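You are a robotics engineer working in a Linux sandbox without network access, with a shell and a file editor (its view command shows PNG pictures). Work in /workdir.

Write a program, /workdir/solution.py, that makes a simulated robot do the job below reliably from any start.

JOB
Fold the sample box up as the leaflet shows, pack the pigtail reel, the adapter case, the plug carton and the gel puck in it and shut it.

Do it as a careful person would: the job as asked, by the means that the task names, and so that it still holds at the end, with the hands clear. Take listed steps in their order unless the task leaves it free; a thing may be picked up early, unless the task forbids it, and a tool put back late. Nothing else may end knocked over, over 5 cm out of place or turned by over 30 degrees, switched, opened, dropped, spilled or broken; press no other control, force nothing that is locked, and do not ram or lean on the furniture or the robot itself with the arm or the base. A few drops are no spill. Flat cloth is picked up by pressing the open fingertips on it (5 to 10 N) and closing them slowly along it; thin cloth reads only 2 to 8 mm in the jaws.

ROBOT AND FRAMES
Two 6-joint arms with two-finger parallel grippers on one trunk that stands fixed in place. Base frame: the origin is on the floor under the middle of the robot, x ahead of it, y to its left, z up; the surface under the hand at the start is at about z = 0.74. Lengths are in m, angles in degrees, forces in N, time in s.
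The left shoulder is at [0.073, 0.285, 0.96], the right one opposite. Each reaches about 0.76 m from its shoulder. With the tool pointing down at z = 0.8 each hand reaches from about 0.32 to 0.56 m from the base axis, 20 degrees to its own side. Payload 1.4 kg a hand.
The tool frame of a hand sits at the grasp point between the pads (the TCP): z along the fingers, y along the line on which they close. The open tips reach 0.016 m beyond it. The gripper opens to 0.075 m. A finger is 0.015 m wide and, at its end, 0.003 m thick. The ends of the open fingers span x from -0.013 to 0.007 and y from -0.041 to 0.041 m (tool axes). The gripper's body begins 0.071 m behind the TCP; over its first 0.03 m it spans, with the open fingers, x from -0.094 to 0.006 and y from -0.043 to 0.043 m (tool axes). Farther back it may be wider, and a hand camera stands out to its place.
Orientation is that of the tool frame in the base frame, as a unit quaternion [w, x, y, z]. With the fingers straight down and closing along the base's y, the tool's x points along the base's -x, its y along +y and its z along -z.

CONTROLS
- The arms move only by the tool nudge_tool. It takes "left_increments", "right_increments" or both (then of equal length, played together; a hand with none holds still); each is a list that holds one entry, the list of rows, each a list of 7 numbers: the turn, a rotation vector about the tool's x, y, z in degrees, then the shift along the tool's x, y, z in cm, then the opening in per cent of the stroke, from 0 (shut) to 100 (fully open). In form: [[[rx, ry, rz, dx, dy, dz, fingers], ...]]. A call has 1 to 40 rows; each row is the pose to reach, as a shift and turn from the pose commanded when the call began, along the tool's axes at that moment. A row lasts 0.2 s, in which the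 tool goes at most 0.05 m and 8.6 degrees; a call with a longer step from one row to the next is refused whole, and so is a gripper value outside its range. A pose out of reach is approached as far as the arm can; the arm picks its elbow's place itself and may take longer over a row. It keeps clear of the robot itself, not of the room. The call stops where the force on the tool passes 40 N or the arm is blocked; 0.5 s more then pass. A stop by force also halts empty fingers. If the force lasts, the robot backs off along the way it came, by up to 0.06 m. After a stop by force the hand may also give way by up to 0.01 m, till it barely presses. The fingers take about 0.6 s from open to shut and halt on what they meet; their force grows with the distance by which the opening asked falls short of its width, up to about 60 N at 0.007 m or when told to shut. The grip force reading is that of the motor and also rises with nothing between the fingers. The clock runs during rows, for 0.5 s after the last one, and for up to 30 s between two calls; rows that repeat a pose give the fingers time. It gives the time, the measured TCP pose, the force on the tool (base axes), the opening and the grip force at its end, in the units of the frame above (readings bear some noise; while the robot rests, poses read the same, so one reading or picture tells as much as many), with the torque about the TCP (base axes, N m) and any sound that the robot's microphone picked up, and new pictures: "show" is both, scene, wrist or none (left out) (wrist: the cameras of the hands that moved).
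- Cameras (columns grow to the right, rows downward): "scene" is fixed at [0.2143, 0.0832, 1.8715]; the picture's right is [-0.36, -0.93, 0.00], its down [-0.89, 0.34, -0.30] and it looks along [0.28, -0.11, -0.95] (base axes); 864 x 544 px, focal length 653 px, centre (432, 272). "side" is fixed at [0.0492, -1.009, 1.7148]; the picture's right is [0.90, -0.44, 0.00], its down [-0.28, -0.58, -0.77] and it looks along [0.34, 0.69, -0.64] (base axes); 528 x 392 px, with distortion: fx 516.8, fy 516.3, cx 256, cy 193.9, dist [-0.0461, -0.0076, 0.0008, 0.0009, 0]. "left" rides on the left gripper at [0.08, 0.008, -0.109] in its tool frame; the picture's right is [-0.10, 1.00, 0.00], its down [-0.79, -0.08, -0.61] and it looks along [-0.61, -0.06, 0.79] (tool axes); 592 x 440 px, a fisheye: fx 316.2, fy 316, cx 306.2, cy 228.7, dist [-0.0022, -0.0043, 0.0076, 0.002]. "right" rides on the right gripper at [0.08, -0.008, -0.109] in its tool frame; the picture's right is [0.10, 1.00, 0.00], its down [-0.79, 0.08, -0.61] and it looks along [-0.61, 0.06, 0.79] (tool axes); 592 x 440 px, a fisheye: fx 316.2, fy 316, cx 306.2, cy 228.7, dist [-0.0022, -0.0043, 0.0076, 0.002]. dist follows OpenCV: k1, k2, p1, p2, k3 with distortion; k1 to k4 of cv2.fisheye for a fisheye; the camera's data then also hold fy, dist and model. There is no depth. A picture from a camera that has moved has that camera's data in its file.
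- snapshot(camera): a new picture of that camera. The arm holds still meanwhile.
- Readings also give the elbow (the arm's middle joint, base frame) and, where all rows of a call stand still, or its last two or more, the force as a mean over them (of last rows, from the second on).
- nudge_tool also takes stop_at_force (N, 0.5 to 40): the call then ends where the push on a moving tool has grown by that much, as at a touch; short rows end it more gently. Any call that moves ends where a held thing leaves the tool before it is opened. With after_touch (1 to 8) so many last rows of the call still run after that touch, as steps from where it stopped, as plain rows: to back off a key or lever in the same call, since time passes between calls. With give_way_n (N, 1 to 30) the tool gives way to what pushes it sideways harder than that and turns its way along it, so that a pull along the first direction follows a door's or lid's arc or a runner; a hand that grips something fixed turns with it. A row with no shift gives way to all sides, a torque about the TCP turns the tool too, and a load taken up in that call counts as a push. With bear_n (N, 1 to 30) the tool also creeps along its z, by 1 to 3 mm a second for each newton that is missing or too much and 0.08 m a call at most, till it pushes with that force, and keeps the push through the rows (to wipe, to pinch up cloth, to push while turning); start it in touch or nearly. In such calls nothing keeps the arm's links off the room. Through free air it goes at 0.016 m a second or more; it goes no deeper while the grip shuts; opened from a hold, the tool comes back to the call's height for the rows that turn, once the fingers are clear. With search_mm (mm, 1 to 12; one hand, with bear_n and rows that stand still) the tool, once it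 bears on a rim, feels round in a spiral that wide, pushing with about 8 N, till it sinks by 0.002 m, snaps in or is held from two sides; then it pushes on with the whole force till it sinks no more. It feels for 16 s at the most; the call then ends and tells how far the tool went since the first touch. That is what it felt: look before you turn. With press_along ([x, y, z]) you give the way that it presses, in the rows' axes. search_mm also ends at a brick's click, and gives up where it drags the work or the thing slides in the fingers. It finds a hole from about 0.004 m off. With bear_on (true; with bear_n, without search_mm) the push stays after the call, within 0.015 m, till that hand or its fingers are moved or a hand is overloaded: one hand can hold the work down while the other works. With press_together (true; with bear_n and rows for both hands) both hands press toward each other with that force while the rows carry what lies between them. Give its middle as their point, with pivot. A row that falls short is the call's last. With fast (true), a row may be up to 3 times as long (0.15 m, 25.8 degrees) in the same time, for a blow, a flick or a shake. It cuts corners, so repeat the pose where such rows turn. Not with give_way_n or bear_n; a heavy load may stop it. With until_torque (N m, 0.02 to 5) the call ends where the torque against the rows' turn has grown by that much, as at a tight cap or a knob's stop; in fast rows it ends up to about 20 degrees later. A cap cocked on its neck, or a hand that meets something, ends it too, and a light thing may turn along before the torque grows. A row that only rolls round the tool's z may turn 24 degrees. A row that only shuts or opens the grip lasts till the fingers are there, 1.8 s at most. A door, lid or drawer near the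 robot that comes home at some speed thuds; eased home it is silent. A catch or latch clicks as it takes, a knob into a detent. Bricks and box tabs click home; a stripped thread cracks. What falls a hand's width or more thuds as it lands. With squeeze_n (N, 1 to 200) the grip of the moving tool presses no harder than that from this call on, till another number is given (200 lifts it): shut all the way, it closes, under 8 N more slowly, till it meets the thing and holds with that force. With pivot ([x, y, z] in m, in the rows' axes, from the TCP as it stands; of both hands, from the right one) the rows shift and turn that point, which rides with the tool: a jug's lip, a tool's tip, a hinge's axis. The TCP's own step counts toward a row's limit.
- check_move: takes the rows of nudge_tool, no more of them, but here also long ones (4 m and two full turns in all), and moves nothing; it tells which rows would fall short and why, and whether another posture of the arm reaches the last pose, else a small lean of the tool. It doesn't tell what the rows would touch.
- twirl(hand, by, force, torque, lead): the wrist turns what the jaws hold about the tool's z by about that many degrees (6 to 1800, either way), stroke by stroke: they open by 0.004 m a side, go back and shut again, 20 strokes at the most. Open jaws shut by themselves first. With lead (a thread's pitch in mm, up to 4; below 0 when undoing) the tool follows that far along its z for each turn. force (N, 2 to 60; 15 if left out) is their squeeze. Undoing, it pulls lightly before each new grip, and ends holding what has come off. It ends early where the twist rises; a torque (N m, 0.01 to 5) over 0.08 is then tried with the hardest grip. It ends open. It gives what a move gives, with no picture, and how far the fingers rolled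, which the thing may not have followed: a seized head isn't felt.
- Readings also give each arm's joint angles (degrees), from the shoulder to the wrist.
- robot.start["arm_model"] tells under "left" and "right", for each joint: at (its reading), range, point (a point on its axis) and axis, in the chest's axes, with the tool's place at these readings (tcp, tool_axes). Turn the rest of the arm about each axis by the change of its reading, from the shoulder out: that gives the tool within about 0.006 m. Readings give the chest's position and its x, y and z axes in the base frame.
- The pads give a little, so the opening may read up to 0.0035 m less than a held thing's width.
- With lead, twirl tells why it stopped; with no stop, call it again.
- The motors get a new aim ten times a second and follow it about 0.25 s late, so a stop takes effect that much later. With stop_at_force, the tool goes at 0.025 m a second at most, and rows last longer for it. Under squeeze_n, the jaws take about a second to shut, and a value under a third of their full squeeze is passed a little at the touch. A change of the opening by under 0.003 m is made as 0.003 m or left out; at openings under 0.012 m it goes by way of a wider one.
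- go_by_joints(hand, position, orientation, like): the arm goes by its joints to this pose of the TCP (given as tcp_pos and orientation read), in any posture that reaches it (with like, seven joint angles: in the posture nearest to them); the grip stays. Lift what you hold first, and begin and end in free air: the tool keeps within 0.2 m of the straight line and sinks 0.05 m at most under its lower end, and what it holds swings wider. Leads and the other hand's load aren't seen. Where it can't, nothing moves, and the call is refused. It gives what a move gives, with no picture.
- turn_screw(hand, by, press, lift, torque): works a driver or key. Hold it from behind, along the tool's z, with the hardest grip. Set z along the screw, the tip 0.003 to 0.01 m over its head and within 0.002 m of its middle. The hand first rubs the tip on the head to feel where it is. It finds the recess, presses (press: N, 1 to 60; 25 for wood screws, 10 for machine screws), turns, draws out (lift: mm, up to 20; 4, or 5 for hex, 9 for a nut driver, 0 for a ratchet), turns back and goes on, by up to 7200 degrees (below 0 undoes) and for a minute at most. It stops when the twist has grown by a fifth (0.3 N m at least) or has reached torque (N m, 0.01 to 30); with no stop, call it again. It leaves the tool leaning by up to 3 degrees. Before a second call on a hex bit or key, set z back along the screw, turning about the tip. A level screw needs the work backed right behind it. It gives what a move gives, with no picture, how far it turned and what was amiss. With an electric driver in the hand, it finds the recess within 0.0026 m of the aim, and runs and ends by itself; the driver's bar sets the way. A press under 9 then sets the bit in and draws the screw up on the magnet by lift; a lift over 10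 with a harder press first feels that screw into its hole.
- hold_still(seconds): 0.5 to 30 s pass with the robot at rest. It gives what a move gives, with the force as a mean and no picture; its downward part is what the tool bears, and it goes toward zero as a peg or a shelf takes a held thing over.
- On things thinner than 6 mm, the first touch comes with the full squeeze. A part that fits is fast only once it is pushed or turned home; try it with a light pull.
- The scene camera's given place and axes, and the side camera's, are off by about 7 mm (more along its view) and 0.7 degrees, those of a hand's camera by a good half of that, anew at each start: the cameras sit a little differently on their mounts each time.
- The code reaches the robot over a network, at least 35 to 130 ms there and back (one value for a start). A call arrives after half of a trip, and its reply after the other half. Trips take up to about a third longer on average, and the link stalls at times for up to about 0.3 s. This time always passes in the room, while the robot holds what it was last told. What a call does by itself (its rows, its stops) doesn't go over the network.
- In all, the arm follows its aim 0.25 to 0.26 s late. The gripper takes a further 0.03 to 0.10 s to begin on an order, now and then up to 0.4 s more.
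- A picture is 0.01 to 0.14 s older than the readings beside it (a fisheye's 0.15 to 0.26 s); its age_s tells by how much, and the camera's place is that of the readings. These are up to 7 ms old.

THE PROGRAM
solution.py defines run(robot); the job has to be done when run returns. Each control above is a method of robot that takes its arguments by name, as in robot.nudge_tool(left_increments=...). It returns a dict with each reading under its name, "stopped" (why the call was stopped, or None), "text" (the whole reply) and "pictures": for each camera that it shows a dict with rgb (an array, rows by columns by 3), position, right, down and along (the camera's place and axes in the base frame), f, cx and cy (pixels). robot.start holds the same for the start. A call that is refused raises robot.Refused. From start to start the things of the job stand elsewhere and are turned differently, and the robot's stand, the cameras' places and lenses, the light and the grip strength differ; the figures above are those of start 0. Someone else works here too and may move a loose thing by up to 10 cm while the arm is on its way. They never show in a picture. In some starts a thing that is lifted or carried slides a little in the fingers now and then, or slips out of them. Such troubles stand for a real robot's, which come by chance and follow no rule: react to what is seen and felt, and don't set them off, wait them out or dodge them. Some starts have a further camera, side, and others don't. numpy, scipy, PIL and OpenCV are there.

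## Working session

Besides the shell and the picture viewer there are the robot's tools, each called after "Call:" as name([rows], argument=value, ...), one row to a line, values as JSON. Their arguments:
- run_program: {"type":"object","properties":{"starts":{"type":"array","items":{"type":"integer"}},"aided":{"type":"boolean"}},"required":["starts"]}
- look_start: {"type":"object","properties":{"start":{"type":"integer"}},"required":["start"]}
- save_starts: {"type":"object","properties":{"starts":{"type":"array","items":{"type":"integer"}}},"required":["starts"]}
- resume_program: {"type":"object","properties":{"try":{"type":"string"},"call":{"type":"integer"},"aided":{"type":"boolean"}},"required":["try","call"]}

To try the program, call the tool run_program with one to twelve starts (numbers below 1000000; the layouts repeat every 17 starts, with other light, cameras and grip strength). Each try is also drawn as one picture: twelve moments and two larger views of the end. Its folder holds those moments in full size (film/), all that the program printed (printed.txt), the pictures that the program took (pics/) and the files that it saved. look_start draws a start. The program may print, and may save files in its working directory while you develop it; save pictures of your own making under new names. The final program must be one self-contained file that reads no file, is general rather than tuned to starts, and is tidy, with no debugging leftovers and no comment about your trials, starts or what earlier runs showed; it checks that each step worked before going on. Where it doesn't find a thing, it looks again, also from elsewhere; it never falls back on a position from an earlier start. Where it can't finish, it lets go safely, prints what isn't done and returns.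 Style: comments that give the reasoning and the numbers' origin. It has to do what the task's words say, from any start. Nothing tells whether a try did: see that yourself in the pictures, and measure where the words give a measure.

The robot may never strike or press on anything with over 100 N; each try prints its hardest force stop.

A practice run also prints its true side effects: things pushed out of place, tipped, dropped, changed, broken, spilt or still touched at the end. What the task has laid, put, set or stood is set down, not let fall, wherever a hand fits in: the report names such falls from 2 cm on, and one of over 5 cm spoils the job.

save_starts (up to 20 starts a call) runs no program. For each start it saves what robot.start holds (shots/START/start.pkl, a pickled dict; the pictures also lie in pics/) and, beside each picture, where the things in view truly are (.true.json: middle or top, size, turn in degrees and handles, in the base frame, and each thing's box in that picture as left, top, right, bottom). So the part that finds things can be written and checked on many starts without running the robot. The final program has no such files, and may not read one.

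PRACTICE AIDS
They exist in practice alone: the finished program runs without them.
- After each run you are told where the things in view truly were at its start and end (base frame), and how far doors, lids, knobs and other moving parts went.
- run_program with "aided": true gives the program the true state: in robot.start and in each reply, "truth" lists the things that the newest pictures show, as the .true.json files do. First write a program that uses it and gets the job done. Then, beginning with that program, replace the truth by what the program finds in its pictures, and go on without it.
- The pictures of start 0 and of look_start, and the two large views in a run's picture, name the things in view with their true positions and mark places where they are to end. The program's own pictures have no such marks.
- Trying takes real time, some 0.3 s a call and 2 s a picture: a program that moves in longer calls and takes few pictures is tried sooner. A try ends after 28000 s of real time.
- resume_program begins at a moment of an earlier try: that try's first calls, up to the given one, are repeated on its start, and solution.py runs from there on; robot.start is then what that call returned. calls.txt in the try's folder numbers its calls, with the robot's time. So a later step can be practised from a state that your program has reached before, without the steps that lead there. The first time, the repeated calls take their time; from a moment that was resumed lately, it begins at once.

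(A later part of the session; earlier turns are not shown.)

```bash
cd /workdir; cat src/d_items.py; cat src/e_fold.py
```

```text
# ---------------------------------------------------------------- the four items

GENTLE = 8  # N: holds these light things and doesn't dent the carton


def own_hand(point):
    return "left" if point[1] > 0 else "right"


def spot(rig, pic, items):
    for item in items:
        T = find_item(pic, rig.estimate.camera(pic), item)
        if T is not None:
            item.pose = T


def search(rig, items):
    """Looks for the items from above, then with each hand's camera from several places."""
    for item in items:
        item.pose = None
    for hand in HANDS:
        park(rig, hand)
    spot(rig, rig.picture("scene"), items)
    for x, y in ((0.3, 0.38), (0.45, 0.4), (0.46, 0.18), (0.3, 0.15)):
        for hand in HANDS:
            missing = [item for item in items if item.pose is None]
            if missing:
                place = np.array([x, y * SIDE[hand], TABLE + 0.2])
                outward = unit((place - shoulder(hand)) * [1, 1, 0])
                travel(rig, hand, tool(0.5 * outward - UP, -outward, place))
                spot(rig, rig.picture(hand), missing)
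                park(rig, hand)
    for item in items:
        if item.pose is None:
            raise Trouble(f"the {item.name} can't be found")


def room_at(rig, points, but):
    """How far points on the table are from the rims of the other items."""
    others = [item for item in rig.items if item is not but and not item.packed]
    return min((np.linalg.norm(np.array(points)[:, :2] - item.pose[:2, 3], axis=1).min()
                - np.linalg.norm(item.corners[0, :2]) for item in others), default=1)


def plan_grasp(rig, hand, item, goal):
    """A grip across the item's width, in its own frame, that suits both where it lies and goal."""
    def grip(option):
        yaw, lean, tilt = option
        R = turn(yaw * UP) @ turn(lean * Y) @ turn(tilt * X)
        return tool(-R[:, 2], R[:, 0], (0.005 + 0.006 * sin(abs(lean)) + item.width / 2 * sin(abs(tilt))) * UP)

    def cost(option):
        tips = [apply(item.pose @ grip(option), finger(s, STROKE)) for s in (-1, 1)]
        return abs(option[1]) / 6 + abs(option[2]) + max(0, 0.02 - room_at(rig, tips, item)) * 1000

    def poses(option):
        G = grip(option)
        return [shift(height * UP) @ T for T in (item.pose @ G, goal(G) @ G) for height in (0, 0.045)]

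    yaws, tilts = (range(0, 360, 30), [0]) if item.round else ((0, 180), (0, -5, 5, -10, 10))
    return grip(easiest(hand, [(y, a, t) for y in yaws for a in range(-48, 49, 6) for t in tilts], poses, cost))


def holds(rig, hand, item):
    return -0.006 < rig.arms[hand].gap_read - item.width < 0.004


def pick(rig, hand, item, goal):
    """Takes the item where the hand's camera now sees it; gives the grip in the item's frame."""
    arm, G = rig.arms[hand], plan_grasp(rig, hand, item, goal)
    travel(rig, hand, shift(0.04 * UP) @ item.pose @ G, STROKE)
    for _ in range(5):
        pic = rig.picture(hand)
        T = find_item(pic, rig.estimate.camera(pic), item)
        if T is None:
            raise Trouble(f"the {item.name} is no longer where it was")
        yaw = yaw_of(item.pose) + (0 if item.round else wrap(yaw_of(T) - yaw_of(item.pose), 180))
        before, item.pose = item.pose, pose(turn(yaw * UP), T[:3, 3])
        if np.linalg.norm(before[:3, 3] - T[:3, 3]) > 0.03 or abs(yaw - yaw_of(before)) > 15:
            G = plan_grasp(rig, hand, item, goal)
            travel(rig, hand, shift(0.04 * UP) @ item.pose @ G)
            continue
        above = shift(0.028 * UP) @ item.pose @ G
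        if np.linalg.norm(apply(above, TIP) - apply(arm.pose(), TIP)) < 0.003:
            break
        arm.trim()
        rig.go(hand, Leg(above))
    rig.go(hand, Leg(item.pose @ G, step=0.008), Leg(item.pose @ G, 0, wait=7), squeeze_n=GENTLE)
    if not holds(rig, hand, item):
        raise Trouble(f"the {item.name} isn't in the jaws")
    return G


def set_aside(rig, item):
    """Moves an item out of the way of the folding, keeping it low."""
    hand = own_hand(item.pose[:3, 3])
    blank = np.concatenate([apply(rig.estimate.box(), RIM[1])[:, :2]])

    def badness(place):
        room = min(room_at(rig, [place], item), np.linalg.norm(blank - place, axis=1).min() + 0.02)
        return 20 * max(0, 0.075 - room) + abs(place[0] - 0.36) + 0.3 * np.linalg.norm(place - item.pose[:2, 3])

    place = min((np.array([x, y * SIDE[hand]]) for x in np.arange(0.28, 0.5, 0.01) for y in (0.45, 0.48)), key=badness)

    def goal(G):
        """The item turned so that the hand's camera comes to face the robot."""
        return on_table(*place, 180 - yaw_of(G))

    G = pick(rig, hand, item, goal)
    A, B = item.pose @ G, goal(G) @ G
    height = 0.014 if room_at(rig, np.linspace(item.pose[:2, 3], place, 20), item) > 0.055 else 0.034
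    item.pose = None
    rig.go(hand, Leg(shift(height * UP) @ A, step=0.008),
           Leg(joints(hand, shift(height * UP) @ B)[0], step=0.025), Leg(B, push=-2 * UP, step=0.006))
    if not holds(rig, hand, item):
        raise Trouble(f"the {item.name} has slipped")
    rig.go(hand, Leg(B, STROKE, wait=2), Leg(shift(0.05 * UP) @ B))
    item.pose = goal(G)


def slide_blank(rig, goal):
    """Draws the flat blank to goal with both hands: fingers grip card (0.8) better than the mat does (0.5)."""
    start = rig.estimate.box()
    swing = wrap(yaw_of(goal) - yaw_of(start))
    points = {hand: apply(inv(start), start[:3, 3] + turn(-swing / 2 * UP) @ (0.11 * SIDE[hand] * Y) + CARD * UP)
              for hand in HANDS}

    def touching(hand, B, pitch, height=0.001):
        place = apply(B, points[hand]) + height * UP
        outward = unit((place - shoulder(hand)) * [1, 1, 0])
        return tool(outward * sin(pitch) - UP * cos(pitch) - 0.2 * SIDE[hand] * Y, -outward, place)

    pitch = {hand: easiest(hand, range(-10, 50, 4), lambda a: [touching(hand, B, a, 0.03) for B in (start, goal)],
                           lambda a: abs(a) / 6) for hand in HANDS}
    for hand in HANDS:
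        travel(rig, hand, touching(hand, start, pitch[hand], 0.02), 0)
    start = rig.estimate.box()
    legs = {}
    for hand in HANDS:
        path = [touching(hand, between(start, goal, t), pitch[hand]) for t in np.linspace(0, 1, 13)]
        drag = unit(path[-1][:3, 3] - path[0][:3, 3])
        legs[hand] = [Leg(path[0], step=0.01), Leg(path[0], push=-10 * UP, wait=1),
                      *[Leg(T, push=4 * drag - 10 * UP, step=0.03) for T in path[1:]],
                      Leg(path[-1], push=-10 * UP, wait=1), Leg(path[-1]), Leg(shift(0.05 * UP) @ path[-1])]
    rig.move(legs)
    rig.estimate.put_box(goal, 12, 4)


# ---------------------------------------------------------------- pinching, holding and creasing

SET = 0.59  # a crease that is held bent for some seconds keeps this share of the angle
YIELD = 1.3  # N m per m of crease: the torque at which the card sets, from the wrist's readings
THROUGH_CARD = (0.0008, 0.005)  # what the jaws read with one layer of card in them


def spring(panel, angle, rest=0):
    """The torque that holds a crease at this angle. A new one yields at 14 degrees, an old one where it was bent to."""
    _, _, axis, outline = PANELS[panel]
    return YIELD * np.ptp(outline @ axis[:2]) * np.clip((angle - rest) / max(14, rest / SET - rest), 0, 1)


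def away(rig):
    """+1 where the lid's end of the box points away from the robot, else -1."""
    return int(np.sign(rig.estimate.box()[0, 1]))


def side_of(rig, hand):
    """The sign of the box's x at the side that is nearer to this hand."""
    return int(np.sign(rig.estimate.box()[1, 0]) * SIDE[hand])


def press(rig, hand, point, force, lean=25):
    """Holds the box down at a point of it with the shut fingers, which lean out of the other hand's way."""
    def target(option, height=0.0):
        pitch, flip = option
        z = turn(-pitch * Y) @ (-UP * cos(lean) - SIDE[hand] * Y * sin(lean))
        return tool(z, flip * X, apply(rig.estimate.box(), [*point, CARD + 0.001 + height]))

    way = easiest(hand, [(pitch, flip) for pitch in range(-10, 31, 5) for flip in (-1, 1)],
                  lambda o: [target(o), target(o, 0.04)], lambda o: abs(o[0]) / 5)
    travel(rig, hand, target(way, 0.015), 0)
    home_in(rig, hand, lambda: target(way, 0.015), 0.005)
    rig.go(hand, Leg(target(way), step=0.005), Leg(target(way), push=-force * UP))


def let_up(rig, hand):
    rig.go(hand, Leg(rig.arms[hand].aimed_pose()))
    park(rig, hand)


def plan_pinch(hand, places, point, into, leans=range(-40, 41, 5)):
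    """The grip on a panel, in the flat blank's frame, that the hand can keep through these places of it.

    The fingertips lie at `point`; the fingers run along `into`, leaning in the card's plane as little as may be."""
    def grip(option):
        z = turn(option[0] * UP) @ into
        return tool(z, option[1] * np.cross(UP, z), np.array([*point, CARD / 2]))

    options = [(lean, flip) for lean in leans for flip in (-1, 1)]
    return grip(easiest(hand, options, lambda o: [P @ grip(o) for P in places], lambda o: abs(o[0]) / 8))


def shut_on_card(rig, hand, leg):
    rig.go(hand, leg._replace(gap=0, wait=5), squeeze_n=200)
    if not THROUGH_CARD[0] < rig.arms[hand].gap_read < THROUGH_CARD[1]:
        raise Trouble(f"the {hand} hand hasn't got the card")


def pinch(rig, hand, panel, G, depth, gap=0.04, ahead=0):
    """Takes a standing panel over its edge; the hand may come turned `ahead` degrees into the fold."""
    def taken():
        return rig.place_of(panel, {panel: rig.estimate.angles()[panel] + ahead}) @ G

    def astride(back=0.0):
        return shift(apply(rig.place_of(panel) @ G, TIP) - apply(taken(), TIP)) @ taken() @ shift(-back * UP)

    travel(rig, hand, astride(depth + 0.012), gap)
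    home_in(rig, hand, lambda: astride(depth + 0.012), 0.003)
    rig.go(hand, Leg(astride(), step=0.01))
    shut_on_card(rig, hand, Leg(taken(), step=0.006))
    rig.estimate.expect(panel, rig.estimate.angles()[panel] + ahead, 4)


def bending(rig, G, crease, angle, torque, span, panel=None):
    """The leg that holds a pinched panel with a crease at this angle.

    Where no other hand holds the box, the table takes the torque `span` from the crease, so the hand presses down."""
    place = rig.place_of(crease, {crease: angle})
    T = rig.place_of(panel or crease, {crease: angle}) @ G
    axis, push = place[:3, :3] @ PANELS[crease][2], -(2.5 + torque / span) * UP
    torque -= np.cross(apply(T, TIP) - apply(place, PANELS[crease][1]), push) @ axis
    return Leg(T, push=push, twist=torque * axis)


def crease_over(rig, hand, G, crease, top, span=np.inf, panel=None):
    """Folds a pinched panel to `top`, waits for the card to set, follows it back and opens the jaws."""
    start, rest, held = rig.estimate.angles()[crease], SET * top, spring(crease, top, SET * top)
    before = rig.rests.get(crease, 0)
    rig.go(hand, *[bending(rig, G, crease, a, spring(crease, a, before), span, panel)
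                   for a in np.arange(top, start, -5)[::-1]], bending(rig, G, crease, top, held, span, panel))
    rig.call("hold_still", seconds=5)
    rig.note("held", hand)
    rig.go(hand, *[bending(rig, G, crease, a, spring(crease, a, rest), span, panel)
                   for a in np.linspace(top, rest, 10)])
    rig.rests[crease] = rest
    rig.estimate.expect(crease, rest, 5)
    follow_grip(rig, hand, panel or crease, G)


def follow_grip(rig, hand, panel, G):
    """The box slides with a pinch, so the hand's pose tells where it has got to."""
    if not THROUGH_CARD[0] < rig.arms[hand].gap_read < THROUGH_CARD[1]:
        raise Trouble(f"the card has slipped from the {hand} hand")
    grip = frames(rig.estimate.angles())[panel] @ G
    B = on_table(0, 0, yaw_of(rig.arms[hand].pose() @ inv(grip)))
    rig.estimate.put_box(shift(apply(rig.arms[hand].pose(), TIP) - apply(B @ grip, TIP)) @ B, 6, 4)


def unhand(rig, hand, depth, gap=0.04):
    T = rig.arms[hand].aimed_pose()
    rig.go(hand, Leg(T, gap, wait=2), Leg(T @ shift(-(depth + 0.02) * UP), step=0.015))
    rig.look(hand)


# ---------------------------------------------------------------- the leaflet's steps

def raise_ear(rig, hand):
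    """Gives the far ear a set, so that a finger can get under the flat blank.

    A finger stands on the table, pushes its pad against the ear's bevelled corner and lifts it by friction."""
    s, end = side_of(rig, hand), away(rig)
    ear, gap = ("ear", s, end), 0.045
    corner = np.array([s * 0.1296, 0.1156 if end > 0 else -0.1218, 0.0007])
    inward = np.array([-0.89 * s, -0.45 * end, 0])

    def leg(option, offset=ZERO, force=ZERO, at_angle=0, **more):
        lean, flip = option
        z = (inward * sin(8) - UP * cos(8)) * cos(lean) + np.cross(UP, inward) * sin(lean)
        x = flip * np.cross(inward * cos(8) + UP * sin(8), z)
        point = finger(-np.sign(np.cross(z, x) @ inward), gap)
        B, F = rig.estimate.box(), frames({ear: at_angle})[ear]
        return Leg(B @ tool(z, x, apply(F, corner) + offset, point), gap, (B @ F)[:3, :3] @ force, at=point, **more)

    way = easiest(hand, [(lean, flip) for lean in range(-24, 25, 3) for flip in (-1, 1)],
                  lambda o: [leg(o, at_angle=a).pose for a in (0, 50)], lambda o: abs(o[0]) / 3)
    travel(rig, hand, leg(way, 0.012 * (UP - inward)).pose, gap)
    home_in(rig, hand, lambda: leg(way, 0.012 * (UP - inward)).pose)
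    rig.go(hand, leg(way, -0.01 * inward, -2 * UP, step=0.004), leg(way, ZERO, 4 * inward - 2 * UP, step=0.004),
           leg(way, ZERO, 8 * inward - 2 * UP, wait=2),
           *[leg(way, ZERO, 7 * inward + 1.5 * UP, a, step=0.004) for a in (8, 16, 24)])
    # The soft arm trails by a varying amount, so the lift goes on until the fingertip is high enough.
    for angle in range(30, 73, 6):
        rig.go(hand, leg(way, ZERO, 6 * inward + 1.5 * UP, angle, step=0.004))
        _, y, z = apply(inv(rig.estimate.box()) @ rig.arms[hand].pose(), leg(way).at)
        if z > 0.031:
            break
    rig.call("hold_still", seconds=3)
    rig.note("ear up", hand)
    rig.go(hand, leg(way, -0.03 * inward, ZERO, angle))
    rig.estimate.box_touched()
    rig.estimate.expect(ear, 20, 10)
    rig.look(hand)


def fold_side(rig, hand):
    """Step 2. The side is turned by its far ear, whose crease is stiff that way."""
    s, end, holder = side_of(rig, hand), away(rig), OTHER[hand]
    side, ear, slope, top = ("side", s), ("ear", s, end), 35, 139
    press(rig, holder, (-0.04 * s, 0.03 * end), 18)
    raise_ear(rig, hand)
    G = plan_pinch(hand, [rig.place_of(side, {side: a}) for a in (slope, 90, top)], (0.1135 * s, 0.103 * end), -s * X)

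    def under(back=0.0, up=0.0):
        """With the jaws 0.04 m open, the lower fingertip just clears the table."""
        offset = (back - 0.007 * sin(slope)) * s * X + (up + 0.007 * cos(slope)) * UP
        return shift(rig.estimate.box()[:3, :3] @ offset) @ rig.place_of(side, {side: slope}) @ G

    inward = -s * rig.estimate.box()[:3, 0]
    travel(rig, hand, under(0.04, 0.012), 0.04)
    home_in(rig, hand, lambda: under(0.035, 0.008))
    rig.go(hand, Leg(under(0.03), push=-2 * UP, step=0.004), Leg(under(), push=3 * inward - UP, step=0.005))
    rig.note("under", hand)
    rig.estimate.expect(ear, 0, 5)
    shut_on_card(rig, hand, bending(rig, G, side, slope, spring(side, slope), 0.16, ear))
    rig.note("pinched", hand)
    rig.estimate.expect(side, slope, 4)
    let_up(rig, holder)
    crease_over(rig, hand, G, side, top, 0.16, ear)
    rig.estimate.expect(ear, 8, 8)
    unhand(rig, hand, 0.021)


def fold_ear(rig, hand, end, top=140):
    """Step 3, while the other hand holds the box. At the near ear the wrist can't roll all the way."""
    s = side_of(rig, hand)
    ear, ahead = ("ear", s, end), 0 if end == away(rig) else 40
    G = plan_pinch(hand, [rig.place_of(ear, {ear: a}) for a in np.linspace(ahead, top, 6)],
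                   (0.1135 * s, 0.103 * end), -s * X, range(-20, 21, 5))
    pinch(rig, hand, ear, G, 0.021, 0.05, ahead)
    rig.note("pinched", hand)
    crease_over(rig, hand, G, ear, top)
    unhand(rig, hand, 0.021, 0.03)


def take_side(rig, hand, s, places):
    """Pinches the middle of a side, in a way that suits these places of the box."""
    F = frames(rig.estimate.angles())["side", s]
    G = plan_pinch(hand, [B @ F for B in places], (0.1115 * s, 0), -s * X)
    pinch(rig, hand, ("side", s), G, 0.025)
    return G


def turn_box(rig, goal):
    """The hand whose wrist has room for it turns the box by its own side."""
    hand = "left" if away(rig) > 0 else "right"
    s = side_of(rig, hand)
    park(rig, OTHER[hand])
    G = take_side(rig, hand, s, [between(rig.estimate.box(), goal, t) for t in np.linspace(0, 1, 4)])
    start, grip = rig.estimate.box(), frames(rig.estimate.angles())["side", s] @ G
    rig.go(hand, *[Leg(shift(0.01 * UP) @ between(start, goal, t) @ grip) for t in np.linspace(0, 1, 10)],
           Leg(goal @ grip, push=-UP, step=0.005))
    follow_grip(rig, hand, ("side", s), G)
    unhand(rig, hand, 0.025)


def raise_front(rig):
    """Step 4. The right hand tilts the box on the lid's end, so that the left one can take the front wall."""
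    def tilted(angle):
        return rig.estimate.box() @ about(0.3 * Y, -angle * X)

    lying, held, tilt, top = rig.estimate.box(), ("side", 1), 15, 94
    G = plan_pinch("left", [tilted(tilt)] + [rig.place_of("front", {"front": a}) for a in (30, 60, top)],
                   (0, -0.109), Y, range(-10, 11, 5))
    G = G @ shift(0.008 * X)  # the fingers flare to one side, and have to pass between the ears
    park(rig, "left")
    grip = take_side(rig, "right", 1, [lying, tilted(tilt)])
    grip = frames(rig.estimate.angles())[held] @ grip
    rig.go("right", *[Leg(tilted(a) @ grip) for a in (3, 7, 11, tilt)])
    B = rig.arms["right"].pose() @ inv(grip)
    rig.note("tilted", "right")
    travel(rig, "left", B @ G @ shift(-0.085 * UP), 0.06)
    rig.note("before", "left")
    rig.go("left", Leg(B @ G, step=0.015))
    shut_on_card(rig, "left", Leg(B @ G))
    rig.note("pinched", "left")
    T = rig.arms["right"].aimed_pose()
    rig.go("right", Leg(T, 0.04, wait=2), Leg(T @ shift(-0.045 * UP), step=0.015))
    park(rig, "right")
    down = bending(rig, G, "front", 30, spring("front", 30), 0.15)
    rig.go("left", down._replace(step=0.012))
    rig.note("down", "left")
    rig.estimate.expect("front", 30, 4)
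    crease_over(rig, "left", G, "front", top, 0.15)
    unhand(rig, "left", 0.065)


def curl_front(rig):
    """Step 5 begins. Of two creases in a row only one ever yields, since it grows softer as it does.

    The fingertips lie on the narrow top strip, so that the top crease is the one; the grip is light, so
    that a card taken too deep slides out as far as it must."""
    hand, top = "left", 92

    def angles(roll):
        return {"front": np.interp(roll, (0, 20), (51, 45)), "top": roll}

    def leg(roll, torque):
        """A push straight down on the top crease keeps that torque off the front wall's foot."""
        T = rig.place_of("inner", angles(roll)) @ G
        push, axis = -(1 + 20 * torque) * UP, -rig.estimate.box()[:3, 0]
        arm = apply(T, TIP) - apply(rig.place_of("top", angles(roll)), PANELS["top"][1])
        return Leg(T, push=push, twist=(torque - np.cross(arm, push) @ axis) * axis)

    G = plan_pinch(hand, [rig.place_of("inner", angles(roll)) for roll in (0, top / 2, top)],
                   (0, -0.1225), Y, range(-20, 21, 5))
    pinch(rig, hand, "front", G, 0.052)
    rig.go(hand, *[leg(roll, spring("top", roll)) for roll in np.linspace(10, top, 8)], squeeze_n=25, sliding=True)
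    rig.call("hold_still", seconds=4)
    rig.note("held", hand)
    rig.go(hand, *[leg(roll, spring("top", roll, SET * top)) for roll in np.linspace(top, SET * top, 6)], sliding=True)
    for crease, angle in angles(SET * top).items():
        rig.estimate.expect(crease, angle, 5)
    follow_grip(rig, hand, "inner", G)
    unhand(rig, hand, 0.052)


def astride_front(rig, tilt, width, height, push=(0, 0), front=90, clear=0.0, **more):
    """The left hand's leg with its outer fingertip on the front wall, at a height over the wall's foot.

    The hand leans out by `tilt`, the other fingertip is `width` away, and they push inward and upward."""
    B, z = rig.estimate.box(), Y * sin(tilt) - UP * cos(tilt)
    outer = apply(frames({"front": front})["front"], [0, -0.0765 - height, -clear])
    T = B @ tool(z, X, outer + width / 2 * np.cross(X, z))
    return Leg(T, width, B[:3, :3] @ np.array([0, *push]), 0.008)._replace(**more)


# Tilt, width, height and push that keep the outer fingertip in one place and the inner one 33 mm down the
# inner wall, while first the top crease and then the inner one fold over the ears. The pushes are the creases' own.
ROLL = ((56, STROKE, 0.025, (7, -1)), (55, 0.056, 0.024, (6, -1)), (45, 0.054, 0.023, (4, -4)),
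        (33, 0.049, 0.022, (3, -6)), (23, 0.044, 0.021, (2, -8)), (13, 0.04, 0.018, (2, -9)),
        (4, 0.033, 0.015, (3, -7)), (-2, 0.026, 0.014, (4, -3)))


def roll_front(rig):
    """Step 5. With the jaws wide open, clear of the inner wall's edge, one finger first stands the front wall up."""
    def before():
        return astride_front(rig, 56, STROKE, 0.034, front=40, clear=0.012).pose

    park(rig, "left")
    press(rig, "right", (0, 0.06), 22, 35)
    travel(rig, "left", before(), STROKE, 0.11)
    home_in(rig, "left", before, 0.004)
    rig.go("left", astride_front(rig, 56, STROKE, 0.034, (3, 2), front=60),
           *[astride_front(rig, *stage, wait=2) for stage in ROLL], sliding=True, squeeze_n=25)
    rig.note("rolled", "left")


def seat_tabs(rig):
    """Step 5 ends. The tabs scrape over the base to their slots and click in when the wall is drawn down.

    A finger that drags down on the wall would jam the tabs on the way, so the hand rolls to lift it instead."""
    def squeeze(tilt, width, height, force, down=1, wait=4):
        leg = astride_front(rig, tilt, width, height, (2, -down), gap=0, wait=wait)
        rig.go("left", leg, sliding=True, squeeze_n=force)

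    clicks = rig.clicks
    for height in (0.014, 0.022, 0.028):
        squeeze(2, 0.018, height, 40)
        squeeze(6, 0.012, height, 40)
        squeeze(6, 0.01, height, 200, wait=8)
        squeeze(-2, 0.01, height, 30)
        rig.note("squeezed", "left")
        for down in (1, 11, 16, 20, 24):
            squeeze(0, 0.01, height, 10, down, 3)
            if rig.clicks >= clicks + 2:
                break
        rig.note(f"dragged {down}", "left")
        rig.go("left", astride_front(rig, 0, 0.01, 0.012, gap=0), astride_front(rig, 0, 0.01, 0.012, gap=0.03, wait=2),
               sliding=True)
        if rig.clicks >= clicks + 2:
            break
    else:
        raise Trouble("the tabs haven't clicked into their slots")
    for crease, angle in {"front": 89.5, "top": 82, "inner": 98}.items():
        rig.estimate.expect(crease, angle, 1)
    for s in (-1, 1):
        rig.estimate.expect(("side", s), 89, 1)
        rig.estimate.expect(("ear", s, -1), 90, 1)
    rig.estimate.box_touched()
```

```bash
cd /workdir; cat dev/h.py dev/f1.py dev/f2.py; cat mk lg lgs L.py v.py
```

```text
# ---- development harness
import os, pickle, traceback
np.set_printoptions(precision=3, suppress=True, linewidth=220)
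_LOG = open("log.txt", "a")
def log(*a): _LOG.write(" ".join(str(x) for x in a) + "\n"); _LOG.flush()
NAMES = {"left front ear": ("ear", -1, -1), "left back ear": ("ear", -1, 1), "right front ear": ("ear", 1, -1), "right back ear": ("ear", 1, 1), "left side": ("side", -1), "right side": ("side", 1), "front wall": "front", "wall top": "top", "inner wall": "inner", "back wall": "back", "lid": "lid", "lid flap": "flap", "left lid wing": ("wing", -1), "right lid wing": ("wing", 1)}
def short(n): return n if isinstance(n, str) else n[0][0].upper() + "".join("+" if s > 0 else "-" for s in n[1:])
class DevRig(Rig):
    n = 0; clicks = 0; true = None; tbox = None; shots = None
    def call(self, control, **a):
        r = super().call(control, **a); self.n += 1
        if self.true is None: self.true = {}
        for t in r.get("truth", []):
            if "now" in t: self.true[NAMES[t["name"][11:]]] = t["now"]
            elif t["name"] == "sample box": self.tbox = t
            elif "centre" in t: self.true[t["name"]] = t
        extra = [l for l in r["text"].split("\n") if l and not l.startswith(("left_", "right_", "time", "chest", "left joints", "right joints", "taken"))]
        if extra or r.get("stopped"): log(f"[{self.n}] !!", r.get("stopped"), [e[:200] for e in extra])
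        return r
    def fresh(self, n, v):
        self.last = getattr(self, "last", {}); old = self.last.get(n, (0, 0)); self.last[n] = v
        return old != v
    def state(self):
        A = self.estimate.angles(); B = self.estimate.box(); t = self.tbox; s = ""
        if t: s = f"box {t['centre'][0]:.3f} {t['centre'][1]:.3f} {(t['centre'][2]-.741)*1000:.0f} y{t['yaw']:.0f} t{t['tilt']} e{np.round((apply(B,[0,0,.001])-t['centre'])*1000).astype(int)}{wrap(yaw_of(B)-t['yaw']):.0f} "
        else: s = f"box {B[:3,3]} {yaw_of(B):.0f} "
        return s + " ".join(f"{short(n)}={self.true.get(n, np.nan):.0f}/{A[n]:.0f}" for n in A if self.fresh(n, (round(self.true.get(n, 0) / 3), round(A[n] / 3))))
    def hand_state(self, h):
        a = self.arms[h]; B = inv(self.estimate.box()); T = B @ a.pose()
        return f"{h[0]} tip{np.round(apply(T,TIP)*1000).astype(int)} miss{np.round((apply(T,TIP)-apply(B@a.aimed_pose(),TIP))*1000).astype(int)}{np.round(turn_of(T@inv(B@a.aimed_pose()))).astype(int)} g{a.gap_read*1000:.1f}/{self.reply[h+'_finger_force']:.0f} F{np.round(B[:3,:3]@self.reply[h+'_contact_force']).astype(int)}"
    def picture(self, camera, settle=True):
        p = super().picture(camera, settle)
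        pickle.dump((p, self.estimate.__dict__, self.true, self.tbox), open(f"p{self.n:03d}.pkl", "wb"))
        return p
    def look(self, camera):
        f = super().look(camera)
        if camera in HANDS and not self.arms[camera].push.any():
            a = self.arms[camera]; open("sag.txt", "a").write(" ".join(f"{v:.2f}" for v in np.r_[SIDE[camera], a.aim, a.read_joints(), a.lead, a.lead * 0]) + "\n")
        log(f"[{self.n}] look {camera} n{sum(f.values())}", self.hand_state(camera) if camera in HANDS else "", self.state())
        return f
    def note(self, msg, *hands):
        if self.tbox: self.picture(hands[0] if hands else "scene", False)
        log(f"[{self.n}] {msg}:", *[self.hand_state(h) for h in hands], self.state())
    def mark(self, name):
        self.call("hold_still", seconds=.5)
        st = {k: v for k, v in self.__dict__.items() if k not in ("robot", "arms", "estimate", "items")}; st["_items"] = [{k: v for k, v in i.__dict__.items() if k != "colour"} for i in self.items]
        pickle.dump((st, self.estimate.__dict__, {h: {k: v for k, v in a.__dict__.items() if k != "estimate"} for h, a in self.arms.items()}), open(f"ck_{name}.pkl", "wb"))
        log(f"=== mark {name} call {self.n} t={self.reply['time']:.0f}")
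def stages(robot, fs):
    if robot.start["time"] > 1:
        d, name = open("/workdir/resume.txt").read().split()
        st, e, arms = pickle.load(open(f"/workdir/runs/{d}/ck_{name}.pkl", "rb"))
        rig = DevRig.__new__(DevRig); rig.__dict__.update(st); rig.robot = robot; rig.estimate = Estimate(); rig.estimate.__dict__.update(e); rig.arms = {}; rig.last = {}; rig.items = make_items(); rig.rests = st.get("rests", {})
        for i, d in zip(rig.items, st["_items"]): i.__dict__.update(d)
        for h in HANDS:
            a = rig.arms[h] = Arm.__new__(Arm); a.lag = LAG; a.__dict__.update(arms[h]); a.estimate = rig.estimate; a.push = np.r_[a.push, 0, 0, 0][:6]
        fs = fs[[n for n, _ in fs].index(name) + 1:]
    else: rig = DevRig(robot)
    try:
        for n, f in fs: f(rig); rig.mark(n)
    except Exception:
        log(traceback.format_exc()[-900:])
def use_truth(rig):
    t = rig.tbox; rig.estimate.put_box(on_table(*t["centre"][:2], t["yaw"]), 4, 1.5)
    for n in Estimate.CREASE: rig.estimate.expect(n, rig.true.get(n, 0), 2 if abs(rig.true.get(n, 0)) > 2 else .3)
def moments(rig, hand, creases):
    t = rig.tbox; B = on_table(*t["centre"][:2], t["yaw"]); F = frames(rig.true_angles()); r = rig.reply
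    f, m, p = -np.array(r[hand + "_contact_force"]), -np.array(r[hand + "_wrist_torque"]), rig.arms[hand].pose()[:3, 3]
    return " ".join(f"M{short(c)}={((m + np.cross(p - apply(B @ F[c], PANELS[c][1]), f)) @ ((B @ F[c])[:3, :3] @ PANELS[c][2])):.2f}" for c in creases)
DevRig.true_angles = lambda self: {n: self.true.get(n, 0) for n in Estimate.CREASE}
def s_look(rig):
    for h in HANDS: park(rig, h)
    E = rig.estimate; p = rig.picture("scene"); E.put_box(find_blank(p, E.camera(p)), 10, 3); E.update(p)
    rig.look("left"); rig.look("right")
def s_items(rig):
    spot(rig, rig.picture("scene"), rig.items)
    missing = [i for i in rig.items if i.pose is None]
    if missing: log("search", [i.name for i in missing]); search(rig, missing)
    for item in sorted(rig.items, key=lambda i: -abs(i.pose[1, 3])):
        if abs(item.pose[1, 3]) < .43:
            set_aside(rig, item); log(item.name, item.pose[:2, 3])
def s_slide(rig):
    for h in HANDS: park(rig, h)
    rig.look("scene")
    slide_blank(rig, on_table(.385, -.045, 90 * np.sign(yaw_of(rig.estimate.box())) - 3))
    for h in HANDS: rig.look(h)
    for h in HANDS: park(rig, h)
    rig.look("scene")
def check(rig, n, lo, hi=999):
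    rig.note("state"); assert lo < rig.true[n] < hi, n
def s_side(hand):
    def f(rig): fold_side(rig, hand); check(rig, ("side", side_of(rig, hand)), 70)
    return f
def s_ears(s):
    def f(rig):
        hand = next(h for h in HANDS if side_of(rig, h) == s)
        park(rig, hand); press(rig, OTHER[hand], (-.055 * s, 0), 18)
        for end in (1, -1): fold_ear(rig, hand, end); check(rig, ("ear", s, end), 70)
        let_up(rig, OTHER[hand])
    return f
def s_turn(rig):
    turn_box(rig, on_table(.39, .03, 180)); rig.note("turned")
def s_front(rig):
    raise_front(rig); check(rig, "front", 45)
def s_curl(rig):
    curl_front(rig); check(rig, "top", 40)
def s_roll(rig):
    roll_front(rig); seat_tabs(rig); let_up(rig, "right"); rig.last = {}; rig.note("rolled", "left")
STAGES = [("look", s_look), ("items", s_items), ("slide", s_slide), ("side1", s_side("right")), ("side2", s_side("left")), ("ears1", s_ears(-1)), ("ears2", s_ears(1)), ("turn", s_turn), ("front", s_front), ("curl", s_curl), ("roll", s_roll)]
def run(robot): stages(robot, STAGES)
def spring2(panel, angle, rest=0):
    _, _, axis, outline = PANELS[panel]
    return 1.2 * np.ptp(outline @ axis[:2]) * np.clip((angle - rest) / max(14, rest * (1 / SET - 1)), -1, 1)
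C = ("front", "top", "inner")
def note(rig, hand, m): rig.call("hold_still", seconds=.5); rig.picture(hand, False); log(m, rig.hand_state(hand), [round(rig.true[c]) for c in C + (("side", 1), ("side", -1), ("ear", 1, -1), ("ear", -1, -1))], rig.tbox["centre"], rig.tbox["tilt"])
def s_curl(rig):
    hand, top = "left", 92
    def angles(roll): return {"front": np.interp(roll, (0, 20), (51, 45)), "top": roll}
    def leg(roll, torque):
        T = rig.place_of("inner", angles(roll)) @ G
        push, axis = -(1 + 20 * torque) * UP, -rig.estimate.box()[:3, 0]
        arm = apply(T, TIP) - apply(rig.place_of("top", angles(roll)), PANELS["top"][1])
        return Leg(T, push=push, twist=torque * axis - (np.cross(arm, push) @ axis) * axis)
    G = plan_pinch(hand, [rig.place_of("inner", angles(roll)) for roll in (0, top / 2, top)], (0, -0.1225), Y, range(-20, 21, 5))
    log("lean", G[:3, 2], G[:3, 0])
    pinch(rig, hand, "front", G, 0.052)
    rig.look(hand); log("depth", apply(inv(rig.place_of("front")) @ rig.arms[hand].pose(), TIP))
    for rolls in ((10, 20), (30, 45), (60, 75, top)):
        rig.go(hand, *[leg(roll, min(.28, roll * .02)) for roll in rolls], squeeze_n=25, sliding=True); note(rig, hand, rolls)
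    rig.call("hold_still", seconds=4)
    rig.go(hand, *[leg(roll, spring2("top", roll, SET * top)) for roll in np.linspace(top, SET * top, 6)], sliding=True); note(rig, hand, "back")
    for c, a in angles(SET * top).items(): rig.estimate.expect(c, a, 5)
    follow_grip(rig, hand, "inner", G)
    unhand(rig, hand, 0.052); park(rig, hand)
    press(rig, "right", (0, 0.06), 22, 35); rig.note("held", "right")
def s_roll(rig):
    hand = "left"
    def astride(flip, front, tilt, gap, height, push, clear=0, twist=0, **more):
        """outer fingertip on the front wall, `height` from its foot"""
        F, B = frames({"front": front})["front"], rig.estimate.box()
        z = Y * sin(tilt) - UP * cos(tilt)
        T = tool(z, flip * X, apply(F, [0, -0.0765 - height, -clear]) + gap / 2 * np.cross(X, z))
        return Leg(B @ T, gap, B[:3, :3] @ np.array([0, *push]), step=0.008, twist=-twist * B[:3, 0], **more)
    def sticking(top, inner, height, push):
        P = apply(frames({"front": 90, "top": top, "inner": inner})["inner"], [0, -0.1284 - .033, 0]) - [0, -.078, height + .0015]
        return 90, max(0, np.degrees(np.arctan2(P[2], P[1]))), np.linalg.norm(P), height, push
    path = [(60, 56, .075, .034, (3, 2)), (90, 56, .075, .025, (7, -1)), sticking(52, 1, .024, (6, -1)), sticking(65, 4, .023, (4, -4)), sticking(80, 8, .022, (3, -6)), sticking(92, 12, .021, (2, -8)), (90, 13, .04, .018, (2, -9)), (90, 4, .033, .015, (3, -7)), (90, -2, .026, .014, (4, -3))]
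    log([(round(a[1]), round(a[2] * 1000)) for a in path])
    flip = easiest(hand, (-1, 1), lambda flip: [astride(flip, *a).pose for a in path])
    first = lambda: astride(flip, 40, 56, .075, .034, (0, 0), .012)
    travel(rig, hand, first().pose, first().gap, 0.11)
    home_in(rig, hand, lambda: first().pose, .004)
    for k, a in enumerate(path):
        rig.go(hand, astride(flip, *a, wait=2), sliding=True, squeeze_n=25); note(rig, hand, k)
    for tilt, width, n, w in ((2, .018, 40, 4), (6, .012, 40, 4), (6, .01, 200, 10), (-2, .01, 30, 4), (0, .01, 10, 5)):
        rig.go(hand, astride(flip, 90, tilt, width, .014, (3, -1), 0, .1, wait=w)._replace(gap=0), sliding=True, squeeze_n=n); note(rig, hand, (tilt, n))
    T = rig.arms[hand].aimed_pose()
    rig.go(hand, Leg(T, wait=1), Leg(T, .03, wait=4), sliding=True); note(rig, hand, "let go")
def run(robot): stages(robot, [("front", None), ("curl", s_curl), ("roll", s_roll)])
def s_click(rig):
    hand = "left"; B = rig.estimate.box()
    for c, a in (("front", 90), ("top", 72), ("inner", 108), (("side", 1), 88), (("side", -1), 88), (("ear", 1, -1), 90), (("ear", -1, -1), 90)): rig.estimate.expect(c, a, 1.5)
    T = rig.arms[hand].aimed_pose()
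    def on(h): return rig.estimate.box() @ tool(-UP, Y, np.array([0, -.072, .05 + h]))
    log("ease", [ease(hand, [rig.estimate.box() @ tool(-UP, c, np.array([0, -.072, .05]))]) for c in (X, Y, -X, -Y)])
    rig.go(hand, Leg(shift(.05 * UP) @ T)); travel(rig, hand, on(.012), 0, .07)
    home_in(rig, hand, lambda: on(.012), .003)
    for f in (5, 12, 20, 27, 33):
        rig.go(hand, Leg(on(0), push=-f * UP, step=.005, wait=3)); note(rig, hand, f)
    rig.go(hand, Leg(on(0)), Leg(on(.03))); note(rig, hand, "off"); log(rig.reply["text"][-300:], list(rig.reply))
def run(robot): stages(robot, [("roll", None), ("click", s_click)])
def note(rig, hand, m): rig.call("hold_still", seconds=.5); rig.picture(hand, False); log(m, rig.hand_state(hand), [rig.true[c] for c in C + (("side", 1), ("ear", 1, -1))], rig.tbox["centre"])
def s_click(rig):
    hand = "left"; B = rig.estimate.box()
    def leg(z, gap, down, tilt=0, **more): return Leg(B @ tool(Y * sin(tilt) - UP * cos(tilt), X, np.array([0, -.073, z])), gap, -down * UP, step=.006, **more)
    rig.go(hand, leg(.032, .03, 0, wait=2)); note(rig, hand, "up")
    rig.go(hand, leg(.032, 0, 0, wait=8), squeeze_n=10, sliding=True); note(rig, hand, "light")
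    for z, f in ((.03, 10), (.028, 16), (.026, 22)):
        rig.go(hand, leg(z, 0, f, wait=3), sliding=True); note(rig, hand, f)
    for n in (7, 5, 3):
        rig.go(hand, leg(.024, 0, 8, wait=8), squeeze_n=n, sliding=True); note(rig, hand, ("n", n))
    rig.go(hand, leg(.024, .03, 0, wait=4), sliding=True); note(rig, hand, "open")
def run(robot): stages(robot, [("roll", None), ("click", s_click)])
#!/bin/bash
cd /workdir; cat src/[a-e]_*.py dev/h.py dev/$1.py > solution.py; python3 -m py_compile solution.py
#!/bin/bash
cat $(ls -d /workdir/runs/*|tail -1)/log.txt
#!/bin/bash
# lgs N : logs of the last N runs, without looks
for d in $(ls -d /workdir/runs/*|tail -$1); do echo "##### $d"; grep -v " look " $d/log.txt | grep -E "${2:-.}" | cut -c1-${3:-200}; done
import glob,sys,pickle,json,time
for f in sorted(glob.glob('/workdir/src/[a-e]_*.py')): exec(open(f).read())
from PIL import Image
np.set_printoptions(precision=3, suppress=True, linewidth=200)
def rdir(n=None): return sorted(glob.glob('/workdir/runs/*'))[-1] if n is None else glob.glob(f'/workdir/runs/{n:03d}_*')[0]
def load(n=None): return pickle.load(open(rdir(n)+'/log.pkl','rb'))
def shot(k,n=None):
    p,e,true,tbox=pickle.load(open(rdir(n)+f'/p{k:03d}.pkl','rb'));E=Estimate();E.__dict__.update(e);return p,E,true,tbox
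def show(ims,cols=3,scale=1,out='/workdir/pics/m.png'):
    ims=[cv2.resize(i,None,fx=scale,fy=scale,interpolation=cv2.INTER_AREA) for i in ims]
    h=max(i.shape[0] for i in ims);w=max(i.shape[1] for i in ims);W=np.zeros((h*((len(ims)+cols-1)//cols),w*cols,3),np.uint8)
    for j,i in enumerate(ims): W[j//cols*h:j//cols*h+i.shape[0],j%cols*w:j%cols*w+i.shape[1]]=i
    Image.fromarray(W).save(out)
def truth(s):
    T={}
    for f in glob.glob(f'/workdir/shots/{s}/pics/*.true.json'):
        for t in json.load(open(f))['things']: T[t['name']]=t
    return T
def start(s): return pickle.load(open(f'/workdir/shots/{s}/start.pkl','rb'))
def overlay(p,E,scale=1):
    im=cv2.resize(p['rgb'],None,fx=scale,fy=scale,interpolation=cv2.INTER_CUBIC);panel,P,uv,n,d=silhouette(p,inv(E.box())@E.camera(p),E.angles())[:5]
    for u in uv: cv2.circle(im,(int(u[0]*scale),int(u[1]*scale)),0 if scale==1 else 1,(255,0,0),-1)
    return im
exec(open('L.py').read())
n=int(sys.argv[1]); ks=[int(k) for k in sys.argv[2:]]
show([shot(k,n)[0]['rgb'] for k in ks],3 if len(ks)!=4 else 2,0.7)
```

```bash
cd /workdir; ls runs | tail -12; ls runs/042_start8 runs/042_start8/film; ls pics | head -50; grep -v " look " runs/043_start8/log.txt | tail -32 | cut -c1-250
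```

```text
035_start8
036_start8
037_start8
038_start8
039_start8
040_start8
041_start8
042_start8
043_start1
043_start3
043_start4
043_start8
runs/042_start8:
calls.txt
ck_click.pkl
film
film.png
log.txt
p376.pkl
p379.pkl
p382.pkl
p385.pkl
p388.pkl
p391.pkl
p394.pkl
p397.pkl
p400.pkl
pics
printed.txt
solution.py

runs/042_start8/film:
00_540s.png
01_540s.png
02_540s.png
03_568s.png
04_568s.png
05_568s.png
06_568s.png
07_568s.png
08_568s.png
09_571s.png
10_571s.png
11_571s.png
leaf.png
m.png
m0.png
m1.png
m2.png
[258] state: box 0.376 -0.043 0 y-95 t0 e[-5 -1  0]-1 
=== mark ears2 call 261 t=395
[275] turned: box 0.397 0.037 1 y-177 t0 e[-2 -2 -1]-2 
=== mark turn call 276 t=417
[287] tilted: r tip[96 16 98] miss[0 1 0][1 0 0] g2.1/59 F[-1 -1  0] box 0.396 0.026 69 y-176 t15 e[ -2   8 -69]-3 back=2/0 S+=73/79
[289] before: l tip[  15 -177  124] miss[ 0 -1 -4][-1  0  0] g60.1/0 F[1 0 0] box 0.395 0.026 67 y-176 t16 e[ -1   8 -67]-3 
[292] pinched: l tip[  6 -95 105] miss[-2 -2 -2][0 1 0] g2.3/60 F[-1 -1  0] box 0.395 0.024 77 y-177 t15 e[ -1  10 -77]-2 back=-0/0 S+=80/79
[296] down: l tip[   7 -109   14] miss[-1 -5 -3][-1  0  1] g2.3/60 F[ 2 -1  5] box 0.395 0.037 0 y-177 t0 e[-1 -3  0]-2 front=28/0 top=2/0
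[299] held: l tip[  6 -75  36] miss[-2 -1  2][1 0 0] g2.3/60 F[1 0 7] box 0.393 0.034 0 y-178 t0 e[1 0 0]-1 front=91/30 E+-=91/82 E--=91/83
[304] state: box 0.393 0.037 1 y-178 t0 e[ 1  9 -1]-1 
=== mark front call 305 t=464
[316] held: l tip[   0 -107   26] miss[-1  1 -7][1 0 0] g2.5/26 F[ 1 -2  4] box 0.392 0.037 1 y-178 t0 e[ 2  5 -1]-1 front=21/57 top=101/0 inner=12/0
[321] state: box 0.386 0.040 1 y-178 t0 e[ 1  1 -1]-1 
=== mark curl call 322 t=488
[335] rolled: l tip[  3 -57  45] miss[ 1  7 31][ 3 -1  0] g32.1/23 F[ 3 -7 19] box 0.388 0.040 0 y-178 t0 e[-3 -2  0]-2 front=92/35 top=41/62 inner=56/0 S+=83/78 E+-=106/82 S-=83/77 E--=105/83
[340] squeezed: l tip[  0 -65  48] miss[ 0  8 32][3 0 1] g0.0/46 F[ 2 -3 17] box 0.388 0.040 0 y-178 t0 e[-3 -2  0]-2 front=91/35 top=68/62 inner=23/0 E+-=104/82 E--=104/83 E-+=83/82
[346] dragged 24: l tip[  3 -67  41] miss[ 3  6 26][3 0 0] g0.0/46 F[ 2 -2 30] box 0.388 0.040 0 y-178 t0 e[-3 -2  0]-2 top=78/62 inner=17/0 S+=88/78 S-=88/77 E--=104/83 E-+=82/82
[352] squeezed: l tip[ -6 -52  30] miss[-6 21  7][5 1 0] g0.0/3 F[2 0 3] box 0.388 0.040 0 y-178 t0 e[-3 -2  0]-2 front=87/35 top=89/62 inner=46/0 S+=89/78 E+-=89/82 S-=89/77 E--=89/83
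[358] dragged 24: l tip[ -9 -52   1] miss[ -9  21 -22][5 3 0] g0.0/3 F[0 2 7] box 0.388 0.040 0 y-178 t0 e[-3 -2  0]-2 front=89/35 top=97/62 inner=61/0
[364] squeezed: l tip[ -5 -52  35] miss[-5 21  6][5 1 0] g0.0/0 F[1 1 4] box 0.387 0.043 0 y-178 t0 e[-2 -5  0]-2 front=84/35 top=79/62 inner=46/0
[370] dragged 24: l tip[ -6 -55   4] miss[ -6  18 -25][4 2 0] g0.0/0 F[0 2 4] box 0.387 0.043 0 y-178 t0 e[-2 -5  0]-2 front=89/35 top=97/62 inner=61/0
Traceback (most recent call last):
  File "solution.py", line 1359, in stages
    for n, f in fs: f(rig); rig.mark(n)
                    ~^^^^^
  File "solution.py", line 1407, in s_roll
    roll_front(rig); seat_tabs(rig); let_up(rig, "right"); rig.last = {}; rig.note("rolled", "left")
                     ~~~~~~~~~^^^^^
  File "solution.py", line 1291, in seat_tabs
    raise Trouble("the tabs haven't clicked into their slots")
<run_path>.Trouble: the tabs haven't clicked into their slots
```

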